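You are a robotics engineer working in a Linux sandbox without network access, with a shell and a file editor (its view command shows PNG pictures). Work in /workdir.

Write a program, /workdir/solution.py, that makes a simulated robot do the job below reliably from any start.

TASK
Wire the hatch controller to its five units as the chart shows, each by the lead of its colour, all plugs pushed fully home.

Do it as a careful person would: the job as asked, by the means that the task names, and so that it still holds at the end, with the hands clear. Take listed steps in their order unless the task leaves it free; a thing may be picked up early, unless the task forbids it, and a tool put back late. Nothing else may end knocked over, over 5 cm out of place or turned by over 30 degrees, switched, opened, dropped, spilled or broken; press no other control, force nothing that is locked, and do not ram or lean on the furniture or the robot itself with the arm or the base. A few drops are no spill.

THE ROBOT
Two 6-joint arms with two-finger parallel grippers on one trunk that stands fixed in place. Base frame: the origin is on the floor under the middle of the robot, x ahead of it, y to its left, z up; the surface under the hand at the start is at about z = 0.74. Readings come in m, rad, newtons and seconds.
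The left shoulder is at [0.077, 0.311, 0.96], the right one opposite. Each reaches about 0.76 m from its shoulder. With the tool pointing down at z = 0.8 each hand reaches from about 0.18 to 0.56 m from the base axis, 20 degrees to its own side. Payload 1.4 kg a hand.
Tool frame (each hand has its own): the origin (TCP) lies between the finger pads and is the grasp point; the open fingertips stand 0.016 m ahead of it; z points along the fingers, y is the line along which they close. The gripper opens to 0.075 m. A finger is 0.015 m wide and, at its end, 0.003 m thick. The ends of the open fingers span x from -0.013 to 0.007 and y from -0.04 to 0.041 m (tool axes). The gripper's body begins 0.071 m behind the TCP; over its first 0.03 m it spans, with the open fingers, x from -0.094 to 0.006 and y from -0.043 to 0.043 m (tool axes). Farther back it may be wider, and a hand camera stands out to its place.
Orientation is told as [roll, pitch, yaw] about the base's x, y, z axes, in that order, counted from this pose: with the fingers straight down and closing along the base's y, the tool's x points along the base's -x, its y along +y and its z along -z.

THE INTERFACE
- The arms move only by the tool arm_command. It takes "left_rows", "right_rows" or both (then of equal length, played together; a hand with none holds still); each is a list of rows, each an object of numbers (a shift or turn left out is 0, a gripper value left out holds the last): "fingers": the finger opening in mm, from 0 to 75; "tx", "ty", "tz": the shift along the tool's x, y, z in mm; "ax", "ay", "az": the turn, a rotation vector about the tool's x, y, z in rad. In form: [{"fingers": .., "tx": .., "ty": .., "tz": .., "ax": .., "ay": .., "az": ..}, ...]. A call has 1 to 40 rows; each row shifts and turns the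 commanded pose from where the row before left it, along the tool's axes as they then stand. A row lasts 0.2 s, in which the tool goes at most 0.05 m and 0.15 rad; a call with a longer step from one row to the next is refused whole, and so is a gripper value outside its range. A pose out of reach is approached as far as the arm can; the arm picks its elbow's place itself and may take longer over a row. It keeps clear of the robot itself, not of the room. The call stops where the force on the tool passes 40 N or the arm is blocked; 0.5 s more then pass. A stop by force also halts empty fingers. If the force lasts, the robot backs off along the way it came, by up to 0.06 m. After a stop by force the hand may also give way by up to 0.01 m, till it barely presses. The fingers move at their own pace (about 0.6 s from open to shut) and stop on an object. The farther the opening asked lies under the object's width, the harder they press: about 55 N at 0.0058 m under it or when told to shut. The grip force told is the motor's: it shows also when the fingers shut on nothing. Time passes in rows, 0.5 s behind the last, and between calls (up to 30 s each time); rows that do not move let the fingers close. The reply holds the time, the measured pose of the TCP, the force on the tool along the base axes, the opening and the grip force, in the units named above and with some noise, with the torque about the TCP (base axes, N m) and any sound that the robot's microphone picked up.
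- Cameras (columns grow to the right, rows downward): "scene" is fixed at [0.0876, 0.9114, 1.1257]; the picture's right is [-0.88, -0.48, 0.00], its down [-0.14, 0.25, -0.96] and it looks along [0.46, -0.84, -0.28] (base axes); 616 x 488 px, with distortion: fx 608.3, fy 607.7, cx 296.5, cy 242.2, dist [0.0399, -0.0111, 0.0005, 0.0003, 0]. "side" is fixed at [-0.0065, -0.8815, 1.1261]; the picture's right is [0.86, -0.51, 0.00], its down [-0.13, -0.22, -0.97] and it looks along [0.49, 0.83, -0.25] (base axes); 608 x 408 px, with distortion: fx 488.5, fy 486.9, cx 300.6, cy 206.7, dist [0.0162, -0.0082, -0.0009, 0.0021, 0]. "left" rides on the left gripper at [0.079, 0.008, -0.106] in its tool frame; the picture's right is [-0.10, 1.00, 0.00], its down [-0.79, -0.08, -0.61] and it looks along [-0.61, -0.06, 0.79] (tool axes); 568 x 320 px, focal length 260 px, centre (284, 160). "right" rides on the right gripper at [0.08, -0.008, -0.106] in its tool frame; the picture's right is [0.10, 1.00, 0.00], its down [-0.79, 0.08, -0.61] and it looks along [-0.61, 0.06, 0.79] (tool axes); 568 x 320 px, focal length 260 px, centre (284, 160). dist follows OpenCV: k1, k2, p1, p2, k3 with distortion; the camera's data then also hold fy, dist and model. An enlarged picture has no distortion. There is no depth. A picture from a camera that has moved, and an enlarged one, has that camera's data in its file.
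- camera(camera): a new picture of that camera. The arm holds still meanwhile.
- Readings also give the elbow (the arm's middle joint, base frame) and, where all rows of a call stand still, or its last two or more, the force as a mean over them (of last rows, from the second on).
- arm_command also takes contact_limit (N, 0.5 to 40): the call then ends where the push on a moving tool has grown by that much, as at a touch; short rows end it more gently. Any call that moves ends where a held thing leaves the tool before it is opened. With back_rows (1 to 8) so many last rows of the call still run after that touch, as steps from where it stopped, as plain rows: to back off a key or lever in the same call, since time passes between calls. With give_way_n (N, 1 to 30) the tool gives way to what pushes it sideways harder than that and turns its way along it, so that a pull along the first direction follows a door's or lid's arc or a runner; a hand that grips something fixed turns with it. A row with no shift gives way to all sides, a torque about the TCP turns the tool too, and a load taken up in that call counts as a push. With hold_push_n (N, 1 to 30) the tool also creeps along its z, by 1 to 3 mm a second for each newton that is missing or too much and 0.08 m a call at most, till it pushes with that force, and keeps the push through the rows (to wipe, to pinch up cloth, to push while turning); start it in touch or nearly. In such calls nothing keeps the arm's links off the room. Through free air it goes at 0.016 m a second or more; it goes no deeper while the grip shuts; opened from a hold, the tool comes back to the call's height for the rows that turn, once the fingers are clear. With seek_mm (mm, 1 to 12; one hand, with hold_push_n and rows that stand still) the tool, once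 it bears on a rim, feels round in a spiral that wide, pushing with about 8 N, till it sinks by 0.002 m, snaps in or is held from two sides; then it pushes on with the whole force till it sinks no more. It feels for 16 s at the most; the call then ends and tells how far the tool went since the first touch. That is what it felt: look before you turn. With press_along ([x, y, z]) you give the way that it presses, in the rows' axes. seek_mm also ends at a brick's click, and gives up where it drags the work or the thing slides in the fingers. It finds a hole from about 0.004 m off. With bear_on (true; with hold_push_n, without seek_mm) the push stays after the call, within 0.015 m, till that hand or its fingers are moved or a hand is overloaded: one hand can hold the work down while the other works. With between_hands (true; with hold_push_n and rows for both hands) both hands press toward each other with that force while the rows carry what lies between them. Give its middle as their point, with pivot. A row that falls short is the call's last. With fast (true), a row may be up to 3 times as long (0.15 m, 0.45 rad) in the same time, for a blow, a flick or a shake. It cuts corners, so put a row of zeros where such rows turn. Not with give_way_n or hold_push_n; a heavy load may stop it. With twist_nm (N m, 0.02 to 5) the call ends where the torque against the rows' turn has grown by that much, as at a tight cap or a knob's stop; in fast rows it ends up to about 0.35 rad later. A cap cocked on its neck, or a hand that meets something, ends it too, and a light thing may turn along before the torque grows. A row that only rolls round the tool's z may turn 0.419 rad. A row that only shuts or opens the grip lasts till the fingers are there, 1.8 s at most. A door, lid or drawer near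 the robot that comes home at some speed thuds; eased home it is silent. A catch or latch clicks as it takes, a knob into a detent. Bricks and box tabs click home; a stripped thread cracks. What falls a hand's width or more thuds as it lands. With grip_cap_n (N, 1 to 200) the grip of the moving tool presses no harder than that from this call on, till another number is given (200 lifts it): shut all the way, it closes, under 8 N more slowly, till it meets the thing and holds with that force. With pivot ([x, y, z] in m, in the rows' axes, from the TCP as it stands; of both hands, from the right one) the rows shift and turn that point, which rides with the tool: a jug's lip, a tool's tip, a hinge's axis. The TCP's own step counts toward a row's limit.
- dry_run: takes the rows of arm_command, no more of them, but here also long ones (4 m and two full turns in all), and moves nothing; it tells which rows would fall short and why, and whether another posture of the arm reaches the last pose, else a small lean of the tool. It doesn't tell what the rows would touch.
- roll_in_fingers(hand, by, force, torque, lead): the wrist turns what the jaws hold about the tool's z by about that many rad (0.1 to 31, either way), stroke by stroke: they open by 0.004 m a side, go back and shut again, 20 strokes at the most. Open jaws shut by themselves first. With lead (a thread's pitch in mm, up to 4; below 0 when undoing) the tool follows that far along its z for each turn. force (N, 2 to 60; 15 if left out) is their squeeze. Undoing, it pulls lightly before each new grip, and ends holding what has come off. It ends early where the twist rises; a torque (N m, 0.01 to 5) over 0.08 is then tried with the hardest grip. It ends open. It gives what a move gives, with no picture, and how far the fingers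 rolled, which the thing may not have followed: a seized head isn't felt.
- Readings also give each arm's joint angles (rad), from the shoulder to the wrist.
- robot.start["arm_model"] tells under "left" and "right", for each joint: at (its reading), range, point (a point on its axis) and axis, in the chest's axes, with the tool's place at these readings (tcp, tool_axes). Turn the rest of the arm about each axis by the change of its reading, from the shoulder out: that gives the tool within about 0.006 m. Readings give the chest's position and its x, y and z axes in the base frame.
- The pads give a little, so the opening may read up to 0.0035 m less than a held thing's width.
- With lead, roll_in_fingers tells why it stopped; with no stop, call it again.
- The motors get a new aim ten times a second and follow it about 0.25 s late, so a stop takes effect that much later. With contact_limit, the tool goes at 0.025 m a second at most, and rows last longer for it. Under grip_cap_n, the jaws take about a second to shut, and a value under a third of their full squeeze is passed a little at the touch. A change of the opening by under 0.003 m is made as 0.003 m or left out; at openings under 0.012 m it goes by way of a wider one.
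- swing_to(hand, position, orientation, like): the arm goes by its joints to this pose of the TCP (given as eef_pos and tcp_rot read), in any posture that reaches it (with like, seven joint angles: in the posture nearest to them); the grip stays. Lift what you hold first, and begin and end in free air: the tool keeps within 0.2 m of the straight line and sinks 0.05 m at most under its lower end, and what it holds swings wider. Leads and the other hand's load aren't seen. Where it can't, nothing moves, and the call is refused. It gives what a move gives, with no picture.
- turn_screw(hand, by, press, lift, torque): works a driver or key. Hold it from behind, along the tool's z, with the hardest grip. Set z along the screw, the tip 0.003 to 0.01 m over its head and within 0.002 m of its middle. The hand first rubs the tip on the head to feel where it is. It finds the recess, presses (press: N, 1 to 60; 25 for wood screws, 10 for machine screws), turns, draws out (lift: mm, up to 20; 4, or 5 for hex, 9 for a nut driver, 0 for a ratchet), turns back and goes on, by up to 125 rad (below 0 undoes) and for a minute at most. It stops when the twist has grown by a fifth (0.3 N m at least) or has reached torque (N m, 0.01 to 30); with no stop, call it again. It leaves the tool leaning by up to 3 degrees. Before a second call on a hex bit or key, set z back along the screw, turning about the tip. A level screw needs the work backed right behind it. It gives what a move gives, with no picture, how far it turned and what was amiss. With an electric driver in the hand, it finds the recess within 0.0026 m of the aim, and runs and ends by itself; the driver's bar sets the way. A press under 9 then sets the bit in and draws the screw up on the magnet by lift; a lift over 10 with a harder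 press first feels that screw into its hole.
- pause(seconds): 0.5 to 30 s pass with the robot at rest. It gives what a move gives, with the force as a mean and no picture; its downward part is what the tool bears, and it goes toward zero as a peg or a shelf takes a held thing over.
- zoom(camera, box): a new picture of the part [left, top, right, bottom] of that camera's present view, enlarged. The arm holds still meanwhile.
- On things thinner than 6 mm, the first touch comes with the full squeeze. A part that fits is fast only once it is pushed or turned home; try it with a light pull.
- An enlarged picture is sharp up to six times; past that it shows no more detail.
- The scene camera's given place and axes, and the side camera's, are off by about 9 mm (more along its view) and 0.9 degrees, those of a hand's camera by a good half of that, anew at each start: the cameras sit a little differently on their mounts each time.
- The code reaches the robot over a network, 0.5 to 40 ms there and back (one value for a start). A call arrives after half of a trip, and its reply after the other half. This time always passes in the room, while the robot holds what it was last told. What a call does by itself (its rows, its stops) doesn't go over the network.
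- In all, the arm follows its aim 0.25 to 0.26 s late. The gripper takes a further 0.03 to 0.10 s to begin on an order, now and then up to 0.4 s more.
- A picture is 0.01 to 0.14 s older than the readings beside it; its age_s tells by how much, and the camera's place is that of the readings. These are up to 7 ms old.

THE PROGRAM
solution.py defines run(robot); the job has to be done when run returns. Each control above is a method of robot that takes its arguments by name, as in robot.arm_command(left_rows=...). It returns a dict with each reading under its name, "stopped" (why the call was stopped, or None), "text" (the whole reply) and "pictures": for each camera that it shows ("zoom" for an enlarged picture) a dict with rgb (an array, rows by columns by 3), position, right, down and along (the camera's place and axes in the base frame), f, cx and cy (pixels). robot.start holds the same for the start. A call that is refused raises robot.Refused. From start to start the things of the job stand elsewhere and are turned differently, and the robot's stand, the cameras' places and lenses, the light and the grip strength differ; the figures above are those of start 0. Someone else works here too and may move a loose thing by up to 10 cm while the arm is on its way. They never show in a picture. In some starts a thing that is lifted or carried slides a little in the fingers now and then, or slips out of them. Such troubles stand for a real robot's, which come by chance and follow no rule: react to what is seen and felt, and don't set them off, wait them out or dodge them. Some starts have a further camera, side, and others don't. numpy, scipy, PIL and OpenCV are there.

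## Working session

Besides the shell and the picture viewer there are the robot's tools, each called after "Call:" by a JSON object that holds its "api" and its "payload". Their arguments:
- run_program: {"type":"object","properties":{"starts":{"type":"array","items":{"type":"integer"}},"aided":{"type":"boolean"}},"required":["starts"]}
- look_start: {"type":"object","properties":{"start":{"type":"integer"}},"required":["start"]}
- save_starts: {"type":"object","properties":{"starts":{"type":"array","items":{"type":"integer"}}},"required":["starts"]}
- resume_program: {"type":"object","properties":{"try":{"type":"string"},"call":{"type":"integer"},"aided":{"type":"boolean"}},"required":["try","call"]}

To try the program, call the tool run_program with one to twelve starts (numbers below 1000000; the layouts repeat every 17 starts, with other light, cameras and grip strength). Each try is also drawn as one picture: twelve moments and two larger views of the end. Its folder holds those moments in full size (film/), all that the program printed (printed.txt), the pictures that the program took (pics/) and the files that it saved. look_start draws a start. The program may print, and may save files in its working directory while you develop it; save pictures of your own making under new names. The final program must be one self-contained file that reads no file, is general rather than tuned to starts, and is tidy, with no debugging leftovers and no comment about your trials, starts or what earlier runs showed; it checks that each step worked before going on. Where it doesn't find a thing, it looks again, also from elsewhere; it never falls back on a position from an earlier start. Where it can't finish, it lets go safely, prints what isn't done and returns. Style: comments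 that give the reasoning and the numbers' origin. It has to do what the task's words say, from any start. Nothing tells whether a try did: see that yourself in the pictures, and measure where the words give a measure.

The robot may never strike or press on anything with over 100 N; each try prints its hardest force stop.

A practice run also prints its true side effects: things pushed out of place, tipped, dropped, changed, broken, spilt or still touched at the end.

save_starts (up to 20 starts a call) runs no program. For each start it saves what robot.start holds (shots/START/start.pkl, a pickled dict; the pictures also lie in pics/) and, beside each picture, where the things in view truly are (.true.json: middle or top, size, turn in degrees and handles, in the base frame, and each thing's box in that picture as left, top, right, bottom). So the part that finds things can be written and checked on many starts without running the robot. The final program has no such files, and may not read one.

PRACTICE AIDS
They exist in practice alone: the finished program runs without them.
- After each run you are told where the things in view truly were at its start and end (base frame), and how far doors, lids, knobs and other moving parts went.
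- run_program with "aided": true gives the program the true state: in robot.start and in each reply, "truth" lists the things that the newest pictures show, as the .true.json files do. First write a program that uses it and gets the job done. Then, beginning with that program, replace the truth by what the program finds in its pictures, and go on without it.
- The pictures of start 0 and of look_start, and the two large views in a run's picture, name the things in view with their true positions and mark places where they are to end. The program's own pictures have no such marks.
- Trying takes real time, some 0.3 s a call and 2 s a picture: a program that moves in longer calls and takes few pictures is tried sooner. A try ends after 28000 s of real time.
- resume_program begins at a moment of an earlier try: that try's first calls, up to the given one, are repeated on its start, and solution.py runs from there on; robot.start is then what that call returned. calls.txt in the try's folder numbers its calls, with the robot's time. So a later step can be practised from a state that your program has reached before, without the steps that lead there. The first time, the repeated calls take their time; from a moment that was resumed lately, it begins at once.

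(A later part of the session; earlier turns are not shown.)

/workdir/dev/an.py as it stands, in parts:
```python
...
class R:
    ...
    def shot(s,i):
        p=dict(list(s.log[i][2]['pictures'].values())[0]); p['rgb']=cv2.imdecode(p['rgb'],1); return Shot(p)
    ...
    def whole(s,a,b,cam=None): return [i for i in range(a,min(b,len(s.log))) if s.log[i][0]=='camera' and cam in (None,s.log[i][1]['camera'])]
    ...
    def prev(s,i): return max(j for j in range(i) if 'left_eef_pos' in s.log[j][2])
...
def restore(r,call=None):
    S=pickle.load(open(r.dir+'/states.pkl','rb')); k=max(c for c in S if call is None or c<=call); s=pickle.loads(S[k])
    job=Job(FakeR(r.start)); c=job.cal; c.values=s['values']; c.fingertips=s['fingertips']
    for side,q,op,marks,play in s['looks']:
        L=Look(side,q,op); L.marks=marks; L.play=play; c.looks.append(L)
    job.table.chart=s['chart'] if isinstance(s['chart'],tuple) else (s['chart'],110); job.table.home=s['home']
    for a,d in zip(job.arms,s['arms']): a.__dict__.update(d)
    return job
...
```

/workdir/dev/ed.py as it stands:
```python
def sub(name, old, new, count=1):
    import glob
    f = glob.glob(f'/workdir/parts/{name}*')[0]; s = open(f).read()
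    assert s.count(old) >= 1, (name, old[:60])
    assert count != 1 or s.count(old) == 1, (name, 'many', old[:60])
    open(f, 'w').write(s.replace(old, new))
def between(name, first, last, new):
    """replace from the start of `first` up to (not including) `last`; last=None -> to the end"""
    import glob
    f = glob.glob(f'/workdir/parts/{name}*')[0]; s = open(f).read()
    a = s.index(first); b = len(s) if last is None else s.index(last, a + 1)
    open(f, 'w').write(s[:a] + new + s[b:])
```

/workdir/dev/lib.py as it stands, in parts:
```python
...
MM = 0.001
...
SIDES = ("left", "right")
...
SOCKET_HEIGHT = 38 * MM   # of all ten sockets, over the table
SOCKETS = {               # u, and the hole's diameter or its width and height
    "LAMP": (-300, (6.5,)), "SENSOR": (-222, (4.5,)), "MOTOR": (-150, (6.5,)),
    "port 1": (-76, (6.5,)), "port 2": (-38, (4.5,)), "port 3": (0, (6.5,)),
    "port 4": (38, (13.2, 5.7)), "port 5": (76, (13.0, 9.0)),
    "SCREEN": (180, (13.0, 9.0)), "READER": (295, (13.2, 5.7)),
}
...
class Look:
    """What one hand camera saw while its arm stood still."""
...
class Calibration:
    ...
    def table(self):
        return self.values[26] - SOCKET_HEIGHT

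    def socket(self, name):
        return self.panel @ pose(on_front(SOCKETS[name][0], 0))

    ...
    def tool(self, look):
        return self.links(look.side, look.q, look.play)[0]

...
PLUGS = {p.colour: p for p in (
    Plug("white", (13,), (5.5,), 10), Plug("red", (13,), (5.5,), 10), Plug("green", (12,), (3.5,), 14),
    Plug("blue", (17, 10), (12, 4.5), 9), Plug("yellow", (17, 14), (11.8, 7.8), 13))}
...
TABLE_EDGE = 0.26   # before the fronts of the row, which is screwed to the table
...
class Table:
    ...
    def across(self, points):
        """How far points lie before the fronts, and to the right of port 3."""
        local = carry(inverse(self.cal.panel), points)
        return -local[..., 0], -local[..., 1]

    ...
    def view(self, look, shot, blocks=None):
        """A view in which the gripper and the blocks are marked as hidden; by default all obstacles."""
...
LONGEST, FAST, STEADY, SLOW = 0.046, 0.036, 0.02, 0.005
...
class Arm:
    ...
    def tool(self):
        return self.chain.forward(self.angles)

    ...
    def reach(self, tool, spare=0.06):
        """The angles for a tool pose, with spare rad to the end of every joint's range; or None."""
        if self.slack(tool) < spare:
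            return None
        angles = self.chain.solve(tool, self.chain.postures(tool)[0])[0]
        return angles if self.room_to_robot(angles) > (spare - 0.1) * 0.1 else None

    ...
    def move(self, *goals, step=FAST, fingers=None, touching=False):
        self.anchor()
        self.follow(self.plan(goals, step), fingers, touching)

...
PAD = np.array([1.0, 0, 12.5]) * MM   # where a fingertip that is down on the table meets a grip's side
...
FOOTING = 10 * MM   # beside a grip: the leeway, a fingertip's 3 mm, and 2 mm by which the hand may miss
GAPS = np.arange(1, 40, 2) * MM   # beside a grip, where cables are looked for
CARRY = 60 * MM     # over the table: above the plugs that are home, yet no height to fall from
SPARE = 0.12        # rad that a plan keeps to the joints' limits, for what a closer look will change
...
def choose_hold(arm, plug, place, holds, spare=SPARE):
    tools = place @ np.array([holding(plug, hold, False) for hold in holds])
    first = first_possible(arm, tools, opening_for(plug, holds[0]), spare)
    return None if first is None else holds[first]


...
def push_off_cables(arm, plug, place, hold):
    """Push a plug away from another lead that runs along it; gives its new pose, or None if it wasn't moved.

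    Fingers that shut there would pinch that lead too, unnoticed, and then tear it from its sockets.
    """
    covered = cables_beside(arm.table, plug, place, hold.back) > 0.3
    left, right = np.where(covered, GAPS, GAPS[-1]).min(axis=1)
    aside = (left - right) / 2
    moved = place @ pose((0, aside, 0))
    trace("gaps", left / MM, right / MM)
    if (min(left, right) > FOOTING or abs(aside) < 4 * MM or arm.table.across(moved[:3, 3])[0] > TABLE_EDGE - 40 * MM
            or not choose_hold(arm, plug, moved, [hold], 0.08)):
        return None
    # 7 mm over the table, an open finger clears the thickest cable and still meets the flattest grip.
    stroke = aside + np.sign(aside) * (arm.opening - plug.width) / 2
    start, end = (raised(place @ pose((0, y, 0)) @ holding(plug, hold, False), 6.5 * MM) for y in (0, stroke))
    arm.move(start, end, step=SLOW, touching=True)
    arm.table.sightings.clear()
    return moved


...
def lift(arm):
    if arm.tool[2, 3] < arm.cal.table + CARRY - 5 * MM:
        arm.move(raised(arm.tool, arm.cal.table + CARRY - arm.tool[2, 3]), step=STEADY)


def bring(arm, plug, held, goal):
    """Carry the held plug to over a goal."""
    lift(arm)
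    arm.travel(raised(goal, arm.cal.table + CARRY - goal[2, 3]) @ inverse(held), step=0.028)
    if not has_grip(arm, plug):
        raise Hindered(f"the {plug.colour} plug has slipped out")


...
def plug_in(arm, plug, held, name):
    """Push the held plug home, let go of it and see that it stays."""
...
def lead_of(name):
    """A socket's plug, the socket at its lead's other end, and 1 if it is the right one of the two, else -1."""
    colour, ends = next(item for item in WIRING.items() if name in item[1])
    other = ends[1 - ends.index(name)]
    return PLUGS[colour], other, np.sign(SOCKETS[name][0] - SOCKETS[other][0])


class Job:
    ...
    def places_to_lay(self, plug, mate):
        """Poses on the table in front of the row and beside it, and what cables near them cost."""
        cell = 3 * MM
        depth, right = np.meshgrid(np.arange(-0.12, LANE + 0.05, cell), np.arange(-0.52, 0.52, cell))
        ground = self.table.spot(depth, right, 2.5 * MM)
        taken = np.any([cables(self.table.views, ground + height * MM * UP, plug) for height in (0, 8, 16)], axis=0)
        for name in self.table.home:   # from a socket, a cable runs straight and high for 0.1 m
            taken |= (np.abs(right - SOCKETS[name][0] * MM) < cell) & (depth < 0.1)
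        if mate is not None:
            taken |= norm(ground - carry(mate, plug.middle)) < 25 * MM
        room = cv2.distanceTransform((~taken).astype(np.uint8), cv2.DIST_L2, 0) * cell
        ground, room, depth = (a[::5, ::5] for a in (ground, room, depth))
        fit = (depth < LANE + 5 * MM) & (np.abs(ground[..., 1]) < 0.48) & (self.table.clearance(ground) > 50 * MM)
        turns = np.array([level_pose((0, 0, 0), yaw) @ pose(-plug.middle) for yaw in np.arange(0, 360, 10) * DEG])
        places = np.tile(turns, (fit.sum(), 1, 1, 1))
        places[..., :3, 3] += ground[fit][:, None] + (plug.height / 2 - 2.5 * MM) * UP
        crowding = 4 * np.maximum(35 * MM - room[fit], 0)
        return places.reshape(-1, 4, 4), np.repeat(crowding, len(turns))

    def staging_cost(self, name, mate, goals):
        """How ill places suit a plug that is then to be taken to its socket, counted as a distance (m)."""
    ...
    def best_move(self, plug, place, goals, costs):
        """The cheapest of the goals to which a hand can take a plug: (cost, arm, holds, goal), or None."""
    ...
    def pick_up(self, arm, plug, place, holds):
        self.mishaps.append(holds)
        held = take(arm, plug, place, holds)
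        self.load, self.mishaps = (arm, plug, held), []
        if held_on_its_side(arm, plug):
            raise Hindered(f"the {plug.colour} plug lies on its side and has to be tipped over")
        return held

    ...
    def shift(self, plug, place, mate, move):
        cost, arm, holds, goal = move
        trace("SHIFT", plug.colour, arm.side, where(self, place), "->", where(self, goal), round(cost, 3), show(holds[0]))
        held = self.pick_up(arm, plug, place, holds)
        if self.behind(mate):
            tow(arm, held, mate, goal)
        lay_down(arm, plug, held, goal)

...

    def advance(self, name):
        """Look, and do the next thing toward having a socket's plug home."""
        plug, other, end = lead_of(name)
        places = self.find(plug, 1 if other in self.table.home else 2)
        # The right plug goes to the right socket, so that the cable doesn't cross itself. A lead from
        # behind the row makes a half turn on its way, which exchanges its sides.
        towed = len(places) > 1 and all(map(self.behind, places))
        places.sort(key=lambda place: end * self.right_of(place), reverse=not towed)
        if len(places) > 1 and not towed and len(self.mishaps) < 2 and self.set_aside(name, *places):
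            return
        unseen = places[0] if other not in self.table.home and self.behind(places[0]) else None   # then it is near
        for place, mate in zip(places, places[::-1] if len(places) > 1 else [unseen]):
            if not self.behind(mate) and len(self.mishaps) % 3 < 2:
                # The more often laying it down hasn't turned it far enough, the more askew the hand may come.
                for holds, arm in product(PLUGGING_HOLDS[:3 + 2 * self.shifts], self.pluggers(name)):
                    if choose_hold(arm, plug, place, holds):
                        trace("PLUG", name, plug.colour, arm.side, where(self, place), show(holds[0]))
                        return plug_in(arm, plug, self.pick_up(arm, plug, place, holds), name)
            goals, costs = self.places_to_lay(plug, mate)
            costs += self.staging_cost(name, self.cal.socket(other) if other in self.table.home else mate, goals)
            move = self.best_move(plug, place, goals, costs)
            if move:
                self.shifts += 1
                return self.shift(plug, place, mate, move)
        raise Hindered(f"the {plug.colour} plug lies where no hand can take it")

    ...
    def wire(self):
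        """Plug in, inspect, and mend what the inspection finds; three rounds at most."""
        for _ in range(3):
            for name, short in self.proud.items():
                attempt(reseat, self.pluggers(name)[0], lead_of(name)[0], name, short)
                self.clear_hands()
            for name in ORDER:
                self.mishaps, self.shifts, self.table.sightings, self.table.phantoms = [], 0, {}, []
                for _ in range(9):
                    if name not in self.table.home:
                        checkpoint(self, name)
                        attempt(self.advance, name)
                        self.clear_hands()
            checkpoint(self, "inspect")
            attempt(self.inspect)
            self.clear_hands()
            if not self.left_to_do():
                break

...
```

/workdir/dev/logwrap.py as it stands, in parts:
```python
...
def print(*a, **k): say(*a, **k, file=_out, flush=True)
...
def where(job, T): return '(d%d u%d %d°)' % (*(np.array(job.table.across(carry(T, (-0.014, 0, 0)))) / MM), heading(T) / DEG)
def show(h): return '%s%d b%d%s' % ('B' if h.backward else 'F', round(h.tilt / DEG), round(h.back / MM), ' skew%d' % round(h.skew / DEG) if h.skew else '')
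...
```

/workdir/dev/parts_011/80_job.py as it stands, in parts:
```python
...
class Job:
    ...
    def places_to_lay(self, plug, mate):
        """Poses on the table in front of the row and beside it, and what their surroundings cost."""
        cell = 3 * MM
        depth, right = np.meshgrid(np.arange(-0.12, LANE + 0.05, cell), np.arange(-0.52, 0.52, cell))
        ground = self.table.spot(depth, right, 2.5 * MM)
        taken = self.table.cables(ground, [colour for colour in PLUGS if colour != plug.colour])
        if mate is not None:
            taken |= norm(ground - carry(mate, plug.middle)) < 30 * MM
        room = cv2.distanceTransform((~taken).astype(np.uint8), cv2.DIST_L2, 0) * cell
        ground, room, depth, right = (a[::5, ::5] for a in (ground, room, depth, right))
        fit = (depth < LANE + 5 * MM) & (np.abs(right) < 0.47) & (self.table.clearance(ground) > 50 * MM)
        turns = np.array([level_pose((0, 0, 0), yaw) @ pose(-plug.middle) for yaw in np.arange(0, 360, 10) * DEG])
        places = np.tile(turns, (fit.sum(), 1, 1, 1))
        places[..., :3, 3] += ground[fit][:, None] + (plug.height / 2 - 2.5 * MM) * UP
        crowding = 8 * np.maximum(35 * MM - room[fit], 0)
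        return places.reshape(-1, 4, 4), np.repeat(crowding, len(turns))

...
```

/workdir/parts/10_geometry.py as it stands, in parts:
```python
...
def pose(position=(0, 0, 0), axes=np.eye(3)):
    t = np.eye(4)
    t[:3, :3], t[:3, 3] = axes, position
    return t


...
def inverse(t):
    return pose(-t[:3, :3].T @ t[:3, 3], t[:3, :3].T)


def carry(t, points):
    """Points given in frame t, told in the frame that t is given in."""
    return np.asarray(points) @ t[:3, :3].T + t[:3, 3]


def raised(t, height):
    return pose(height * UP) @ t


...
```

View /workdir/view/a.png

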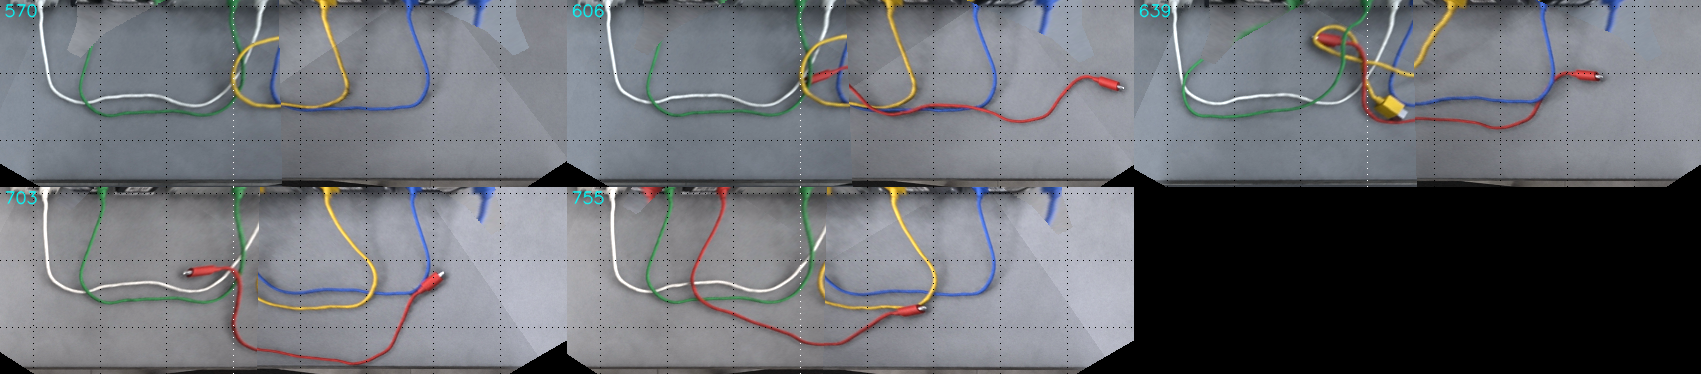

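View /workdir/view/b.png

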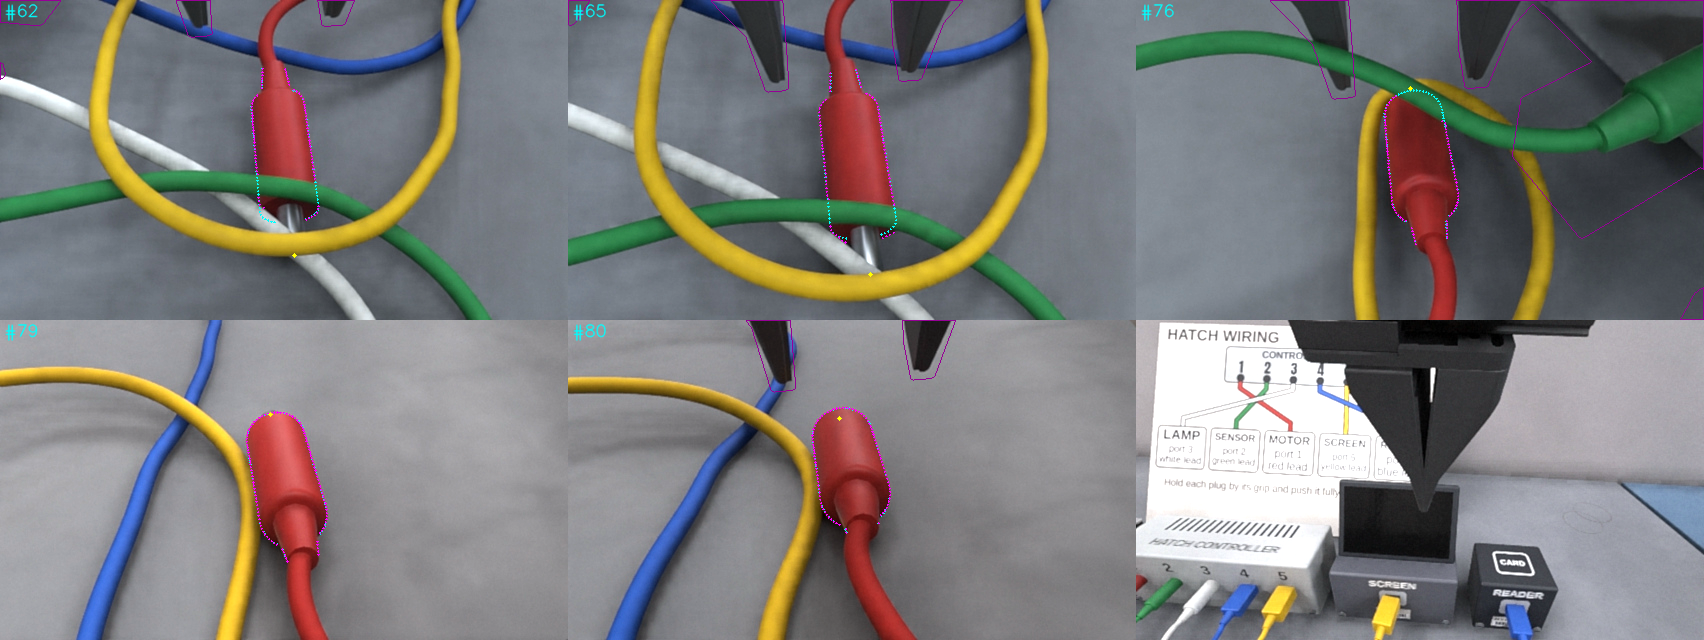

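```bash
cd /workdir; dev/py <<'EOF'
import re
def views(r,call,job):
    V=[]
    for c in SIDES:
        i=[i for i in r.whole(0,call,c) if all(r.log[i+j][0]=='zoom' for j in range(1,5)) and abs(np.diff(r.log[i+1][1]['box'][::2])-568/1.8)<2 and abs(r.log[r.prev(i)][2][c+'_eef_pos'][2]-1)<0.025][-1]
        L=Look(c,r.q(r.prev(i),c),0)
        V+=[job.table.view(L,r.shot(i+j)) for j in range(1,5)]
    return V
plug=PLUGS['red']
for a in [(23,111),(22,43),(22,36),(22,34),(23,102),(23,103),(23,106),(23,110)]:
    r=R(*a); l=[l for l in open(r.dir+'/out.txt') if 'FOUND red' in l][0]; call=int(l.split()[0])
    job=restore(r,call); job.table.views=views(r,call,job)
    P=[at(job,plug,*map(int,m)) for m in re.findall(r'\(d(-?\d+) u(-?\d+) (-?\d+)°\)',l)]; P.sort(key=job.right_of,reverse=True)
    print(a,[l for l in open(r.dir+'/out.txt') if 'SHIFT red' in l][0].strip())
    for place,mate in (P,P[::-1]):
      goals,crowd=job.places_to_lay(plug,mate); st=job.staging_cost('MOTOR',mate,goals)
      for w in (1,3):
        m=job.best_move(plug,place,goals,crowd*w+st)
        if m:
            i=np.argmin(np.abs(goals-m[3]).sum((1,2)))
            print('   ',w,where(job,place),where(job,m[3]),show(m[2][0]),'%.3f crowd %.3f'%(m[0],crowd[i]))
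EOF
```

```text
(23, 111) 570   425 SHIFT red right (d-75 u483 164°) -> (d120 u20 130°) 0.311 B10 b14
    1 (d-75 u483 164°) (d120 u-39 130°) B0 b14 0.279 crowd 0.070
    3 (d-75 u483 164°) (d120 u20 130°) B10 b14 0.401 crowd 0.056
    1 (d-89 u425 164°) (d120 u20 130°) B10 b14 0.289 crowd 0.056
    3 (d-89 u425 164°) (d120 u20 130°) B10 b14 0.401 crowd 0.056
(22, 43) 567   439 SHIFT red right (d-75 u483 164°) -> (d120 u-39 130°) 0.306 B0 b14
    1 (d-75 u483 164°) (d120 u-39 130°) B0 b14 0.306 crowd 0.097
    3 (d-75 u483 164°) (d120 u-39 130°) B0 b14 0.500 crowd 0.097
    1 (d-89 u425 164°) (d120 u20 130°) B10 b14 0.325 crowd 0.092
    3 (d-89 u425 164°) (d120 u20 130°) B10 b14 0.509 crowd 0.092
(22, 36) 716   515 SHIFT red right (d-163 u406 166°) -> (d120 u20 119°) 0.129 B20 b14
    1 (d-162 u405 166°) (d120 u20 119°) B20 b14 0.130 crowd 0.056
    3 (d-162 u405 166°) (d90 u-144 130°) B20 b14 0.135 crowd 0.000
    1 (d-176 u348 166°) (d90 u-129 130°) B28 b14 0.138 crowd 0.000
    3 (d-176 u348 166°) (d90 u-129 130°) B28 b14 0.138 crowd 0.000
(22, 34) 717   497 SHIFT red right (d-143 u358 -149°) -> (d90 u20 119°) 0.307 B35 b14
    1 (d-143 u358 -149°) (d90 u20 119°) B35 b14 0.319 crowd 0.140
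    3 (d-143 u358 -149°) (d105 u-84 150°) B35 b14 0.396 crowd 0.011
    1 (d-114 u306 -149°) (d120 u20 119°) B28 b14 0.285 crowd 0.106
    3 (d-114 u306 -149°) (d105 u-84 150°) B28 b14 0.392 crowd 0.011
(23, 102) 683   492 SHIFT red right (d-146 u355 -149°) -> (d90 u20 119°) 0.276 B35 b14
    1 (d-145 u355 -149°) (d90 u20 119°) B35 b14 0.319 crowd 0.140
    3 (d-145 u355 -149°) (d105 u-84 150°) B35 b14 0.386 crowd 0.007
    1 (d-113 u306 -149°) (d105 u-9 119°) B28 b14 0.305 crowd 0.140
    3 (d-113 u306 -149°) (d105 u-84 150°) B28 b14 0.382 crowd 0.007
(23, 103) 735   539 SHIFT red right (d-146 u450 -165°) -> (d105 u20 130°) 0.337 B20 b14
    1 (d-146 u450 -165°) (d105 u20 130°) B20 b14 0.339 crowd 0.104
    3 (d-146 u450 -165°) (d105 u20 130°) B20 b14 0.547 crowd 0.104
    1 (d-134 u394 -165°) (d165 u5 130°) B10 b14 0.282 crowd 0.021
    3 (d-134 u394 -165°) (d165 u5 130°) B10 b14 0.324 crowd 0.021
(23, 106) 611   463 SHIFT red right (d-81 u425 -147°) -> (d120 u-54 119°) 0.206 B20 b14
    1 (d-80 u424 -147°) (d120 u-54 119°) B20 b14 0.206 crowd 0.056
    3 (d-80 u424 -147°) (d120 u-54 119°) B20 b14 0.318 crowd 0.056
    1 (d-49 u373 -147°) (d105 u-69 119°) B10 b14 0.153 crowd 0.018
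    3 (d-49 u373 -147°) (d105 u-69 119°) B10 b14 0.188 crowd 0.018
(23, 110) 645   470 SHIFT red right (d-185 u426 -164°) -> (d105 u-69 140°) 0.34 B28 b14
    1 (d-184 u426 -164°) (d105 u-69 140°) B28 b14 0.348 crowd 0.056
    3 (d-184 u426 -164°) (d90 u-69 150°) B28 b14 0.426 crowd 0.020
    1 (d-166 u369 -164°) (d105 u-54 130°) B20 b14 0.297 crowd 0.075
    3 (d-166 u369 -164°) (d150 u20 130°) B20 b14 0.411 crowd 0.046
```

```bash
cd /workdir; dev/py <<'EOF'
from ed import *
sub('60','''CARRY = 60 * MM     # over the table: above the plugs that are home, yet no height to fall from''','''CARRY = 70 * MM     # over the table: above the plugs that are home and their cables, yet no height to fall from''')
sub('60','''    if arm.tool[2, 3] < arm.cal.table + CARRY - 5 * MM:
        arm.move(raised(arm.tool, arm.cal.table + CARRY - arm.tool[2, 3]), step=STEADY)
''','''    rise = arm.cal.table + CARRY - carry(arm.tool, PAD)[2]
    if rise > 5 * MM:
        arm.move(raised(arm.tool, rise), step=STEADY)
''')
sub('60','''    if (min(left, right) > FOOTING or abs(aside) < 4 * MM or arm.table.across(moved[:3, 3])[0] > TABLE_EDGE - 40 * MM
            or not choose_hold(arm, plug, moved, [hold], 0.08)):
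''','''    if min(left, right) > FOOTING or abs(aside) < 4 * MM or arm.table.across(moved[:3, 3])[0] > TABLE_EDGE - 40 * MM:
''')
sub('80','crowding = 4 *','crowding = 8 *')
sub('80','''                        return plug_in(arm, plug, self.pick_up(arm, plug, place, holds), name)
''','''                        held = self.pick_up(arm, plug, place, holds)
                        self.centre_loop(arm, held, name)
                        return plug_in(arm, plug, held, name)
''')
sub('80','''    def advance(self, name):''','''    def centre_loop(self, arm, held, name):
        """Carry the second plug of a lead with a short span on toward the first, before it is plugged in.

        Else the slack would stay on the side that it came from, and stand up before the other ports.
        """
        plug, other, _ = lead_of(name)
        span = (SOCKETS[other][0] - SOCKETS[name][0]) * MM
        past = self.cal.socket(name) @ pose((-0.07, -0.6 * span, CARRY - SOCKET_HEIGHT))
        if other in self.table.home and abs(span) < 0.12 and arm.reach(past @ inverse(held), SPARE) is not None:
            bring(arm, plug, held, past)

    def advance(self, name):''')
sub('80','''three rounds at most."""
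        for _ in range(3):''','''four rounds at most."""
        for _ in range(4):''')
EOF
grep -n "lift(" parts/*.py
```

```text
parts/60_grip.py:168:def lift(arm):
parts/60_grip.py:176:    lift(arm)
parts/60_grip.py:231:    lift(arm)
parts/80_job.py:133:            lift(arm)
```

```bash
cd /workdir && ls && ls dev parts && cat dev/build.sh dev/final.sh dev/sum.sh && wc -l parts/*
```

```text
dev
parts
pics
runs
shots
solution.py
start0
view
dev:
an.py
base0.py
body.pkl
build.sh
cals.pkl
ed.py
exp1.py
exp2.py
exp3.py
exp4.py
exp_common.py
final.sh
kfit.py
kfit0.pkl
kfit12.pkl
kfit13.pkl
kfit16.pkl
kin.py
lib.py
logwrap.py
main.py
main_r.py
mkresume.py
mock.py
mont.py
panels.pkl
parts_011
parts_013
parts_014
parts_016
parts_022
parts_023
py
rowtex.py
rowtex2.py
s.sh
sfm.py
sum.sh
t.sh
t_block.py
t_cal.py
t_edge.py
t_find.py
t_k.py
t_mask.py
t_mock.py
t_rec.py
t_rest.py
t_shape.py
t_slip.py
t_tow.py
tex.npy

parts:
00_head.py
10_geometry.py
20_panel.py
30_calibration.py
35_fingers.py
40_plugs.py
45_table.py
50_arm.py
60_grip.py
70_plugging.py
80_job.py
#!/bin/bash
# build.sh [main.py]: lib for offline use; with a main, a logging solution.py
cd /workdir; cat parts/*.py > dev/lib.py
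if [ -n "$1" ]; then (cat parts/*.py; cat dev/logwrap.py; cat $1) > solution.py; fi
#!/bin/bash
# final.sh [out]: the tidy program
cd /workdir; cat parts/*.py | grep -vE '^\s*(trace|checkpoint)\(|# trace$' > ${1:-solution.py}
awk 'length>120{print FILENAME": "FNR": "length": "$0}' ${1:-solution.py}
#!/bin/bash
# sum.sh RUN: troubles per start
for d in /workdir/runs/$(printf %03d $1)_*; do echo "== $(basename $d) snaps $(grep -c 'push .*snap' $d/out.txt)"; grep -v 'was blocked' $d/out.txt | grep -E 'Trying anew|NOSNAP|RESEAT|PUTBACK|NOTE|Done|Not done|Error|Abort' -B1 | awk '/Trying anew/{print p" "$0; next} /NOSNAP|RESEAT|PUTBACK|NOTE|Not done|Error|Abort/{print} {p=$1}' | cut -c1-170; done
    24 parts/00_head.py
   190 parts/10_geometry.py
   144 parts/20_panel.py
   180 parts/30_calibration.py
    60 parts/35_fingers.py
   291 parts/40_plugs.py
   100 parts/45_table.py
   289 parts/50_arm.py
   232 parts/60_grip.py
   157 parts/70_plugging.py
   406 parts/80_job.py
  2073 total
```

```bash
cd /workdir && diff -ru dev/parts_023 parts
```

```text
diff -ru dev/parts_023/60_grip.py parts/60_grip.py
--- dev/parts_023/60_grip.py	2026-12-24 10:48:15.047994103 +0000
+++ parts/60_grip.py	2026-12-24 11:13:09.514251348 +0000
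@@ -16,7 +16,7 @@
 LEEWAY = 5 * MM     # between each open finger and the grip
 FOOTING = 10 * MM   # beside a grip: the leeway, a fingertip's 3 mm, and 2 mm by which the hand may miss
 GAPS = np.arange(1, 40, 2) * MM   # beside a grip, where cables are looked for
-CARRY = 60 * MM     # over the table: above the plugs that are home, yet no height to fall from
+CARRY = 70 * MM     # over the table: above the plugs that are home and their cables, yet no height to fall from
 SPARE = 0.12        # rad that a plan keeps to the joints' limits, for what a closer look will change
 
 
@@ -104,8 +104,7 @@
     aside = (left - right) / 2
     moved = place @ pose((0, aside, 0))
     trace("gaps", left / MM, right / MM)
-    if (min(left, right) > FOOTING or abs(aside) < 4 * MM or arm.table.across(moved[:3, 3])[0] > TABLE_EDGE - 40 * MM
-            or not choose_hold(arm, plug, moved, [hold], 0.08)):
+    if min(left, right) > FOOTING or abs(aside) < 4 * MM or arm.table.across(moved[:3, 3])[0] > TABLE_EDGE - 40 * MM:
         return None
     # 7 mm over the table, an open finger clears the thickest cable and still meets the flattest grip.
     stroke = aside + np.sign(aside) * (arm.opening - plug.width) / 2
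@@ -167,8 +166,9 @@
 
 
 def lift(arm):
-    if arm.tool[2, 3] < arm.cal.table + CARRY - 5 * MM:
-        arm.move(raised(arm.tool, arm.cal.table + CARRY - arm.tool[2, 3]), step=STEADY)
+    rise = arm.cal.table + CARRY - carry(arm.tool, PAD)[2]
+    if rise > 5 * MM:
+        arm.move(raised(arm.tool, rise), step=STEADY)
 
 
 def bring(arm, plug, held, goal):
diff -ru dev/parts_023/80_job.py parts/80_job.py
--- dev/parts_023/80_job.py	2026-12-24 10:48:15.048061353 +0000
+++ parts/80_job.py	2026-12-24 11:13:09.514879898 +0000
@@ -157,7 +157,7 @@
         turns = np.array([level_pose((0, 0, 0), yaw) @ pose(-plug.middle) for yaw in np.arange(0, 360, 10) * DEG])
         places = np.tile(turns, (fit.sum(), 1, 1, 1))
         places[..., :3, 3] += ground[fit][:, None] + (plug.height / 2 - 2.5 * MM) * UP
-        crowding = 4 * np.maximum(35 * MM - room[fit], 0)
+        crowding = 8 * np.maximum(35 * MM - room[fit], 0)
         return places.reshape(-1, 4, 4), np.repeat(crowding, len(turns))
 
     def staging_cost(self, name, mate, goals):
@@ -277,6 +277,17 @@
             self.shift(plug, mate, place, move)
         return bool(move)
 
+    def centre_loop(self, arm, held, name):
+        """Carry the second plug of a lead with a short span on toward the first, before it is plugged in.
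+
+        Else the slack would stay on the side that it came from, and stand up before the other ports.
+        """
+        plug, other, _ = lead_of(name)
+        span = (SOCKETS[other][0] - SOCKETS[name][0]) * MM
+        past = self.cal.socket(name) @ pose((-0.07, -0.6 * span, CARRY - SOCKET_HEIGHT))
+        if other in self.table.home and abs(span) < 0.12 and arm.reach(past @ inverse(held), SPARE) is not None:
+            bring(arm, plug, held, past)
+
     def advance(self, name):
         """Look, and do the next thing toward having a socket's plug home."""
         plug, other, end = lead_of(name)
@@ -294,7 +305,9 @@
                 for holds, arm in product(PLUGGING_HOLDS[:3 + 2 * self.shifts], self.pluggers(name)):
                     if choose_hold(arm, plug, place, holds):
                         trace("PLUG", name, plug.colour, arm.side, where(self, place), show(holds[0]))
-                        return plug_in(arm, plug, self.pick_up(arm, plug, place, holds), name)
+                        held = self.pick_up(arm, plug, place, holds)
+                        self.centre_loop(arm, held, name)
+                        return plug_in(arm, plug, held, name)
             goals, costs = self.places_to_lay(plug, mate)
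             costs += self.staging_cost(name, self.cal.socket(other) if other in self.table.home else mate, goals)
             move = self.best_move(plug, place, goals, costs)
@@ -349,8 +362,8 @@
         self.proud = {name: shorts[name] for name in ORDER if HOME < shorts.get(name, 0) < np.inf}
 
     def wire(self):
-        """Plug in, inspect, and mend what the inspection finds; three rounds at most."""
-        for _ in range(3):
+        """Plug in, inspect, and mend what the inspection finds; four rounds at most."""
+        for _ in range(4):
             for name, short in self.proud.items():
                 attempt(reseat, self.pluggers(name)[0], lead_of(name)[0], name, short)
                 self.clear_hands()
```

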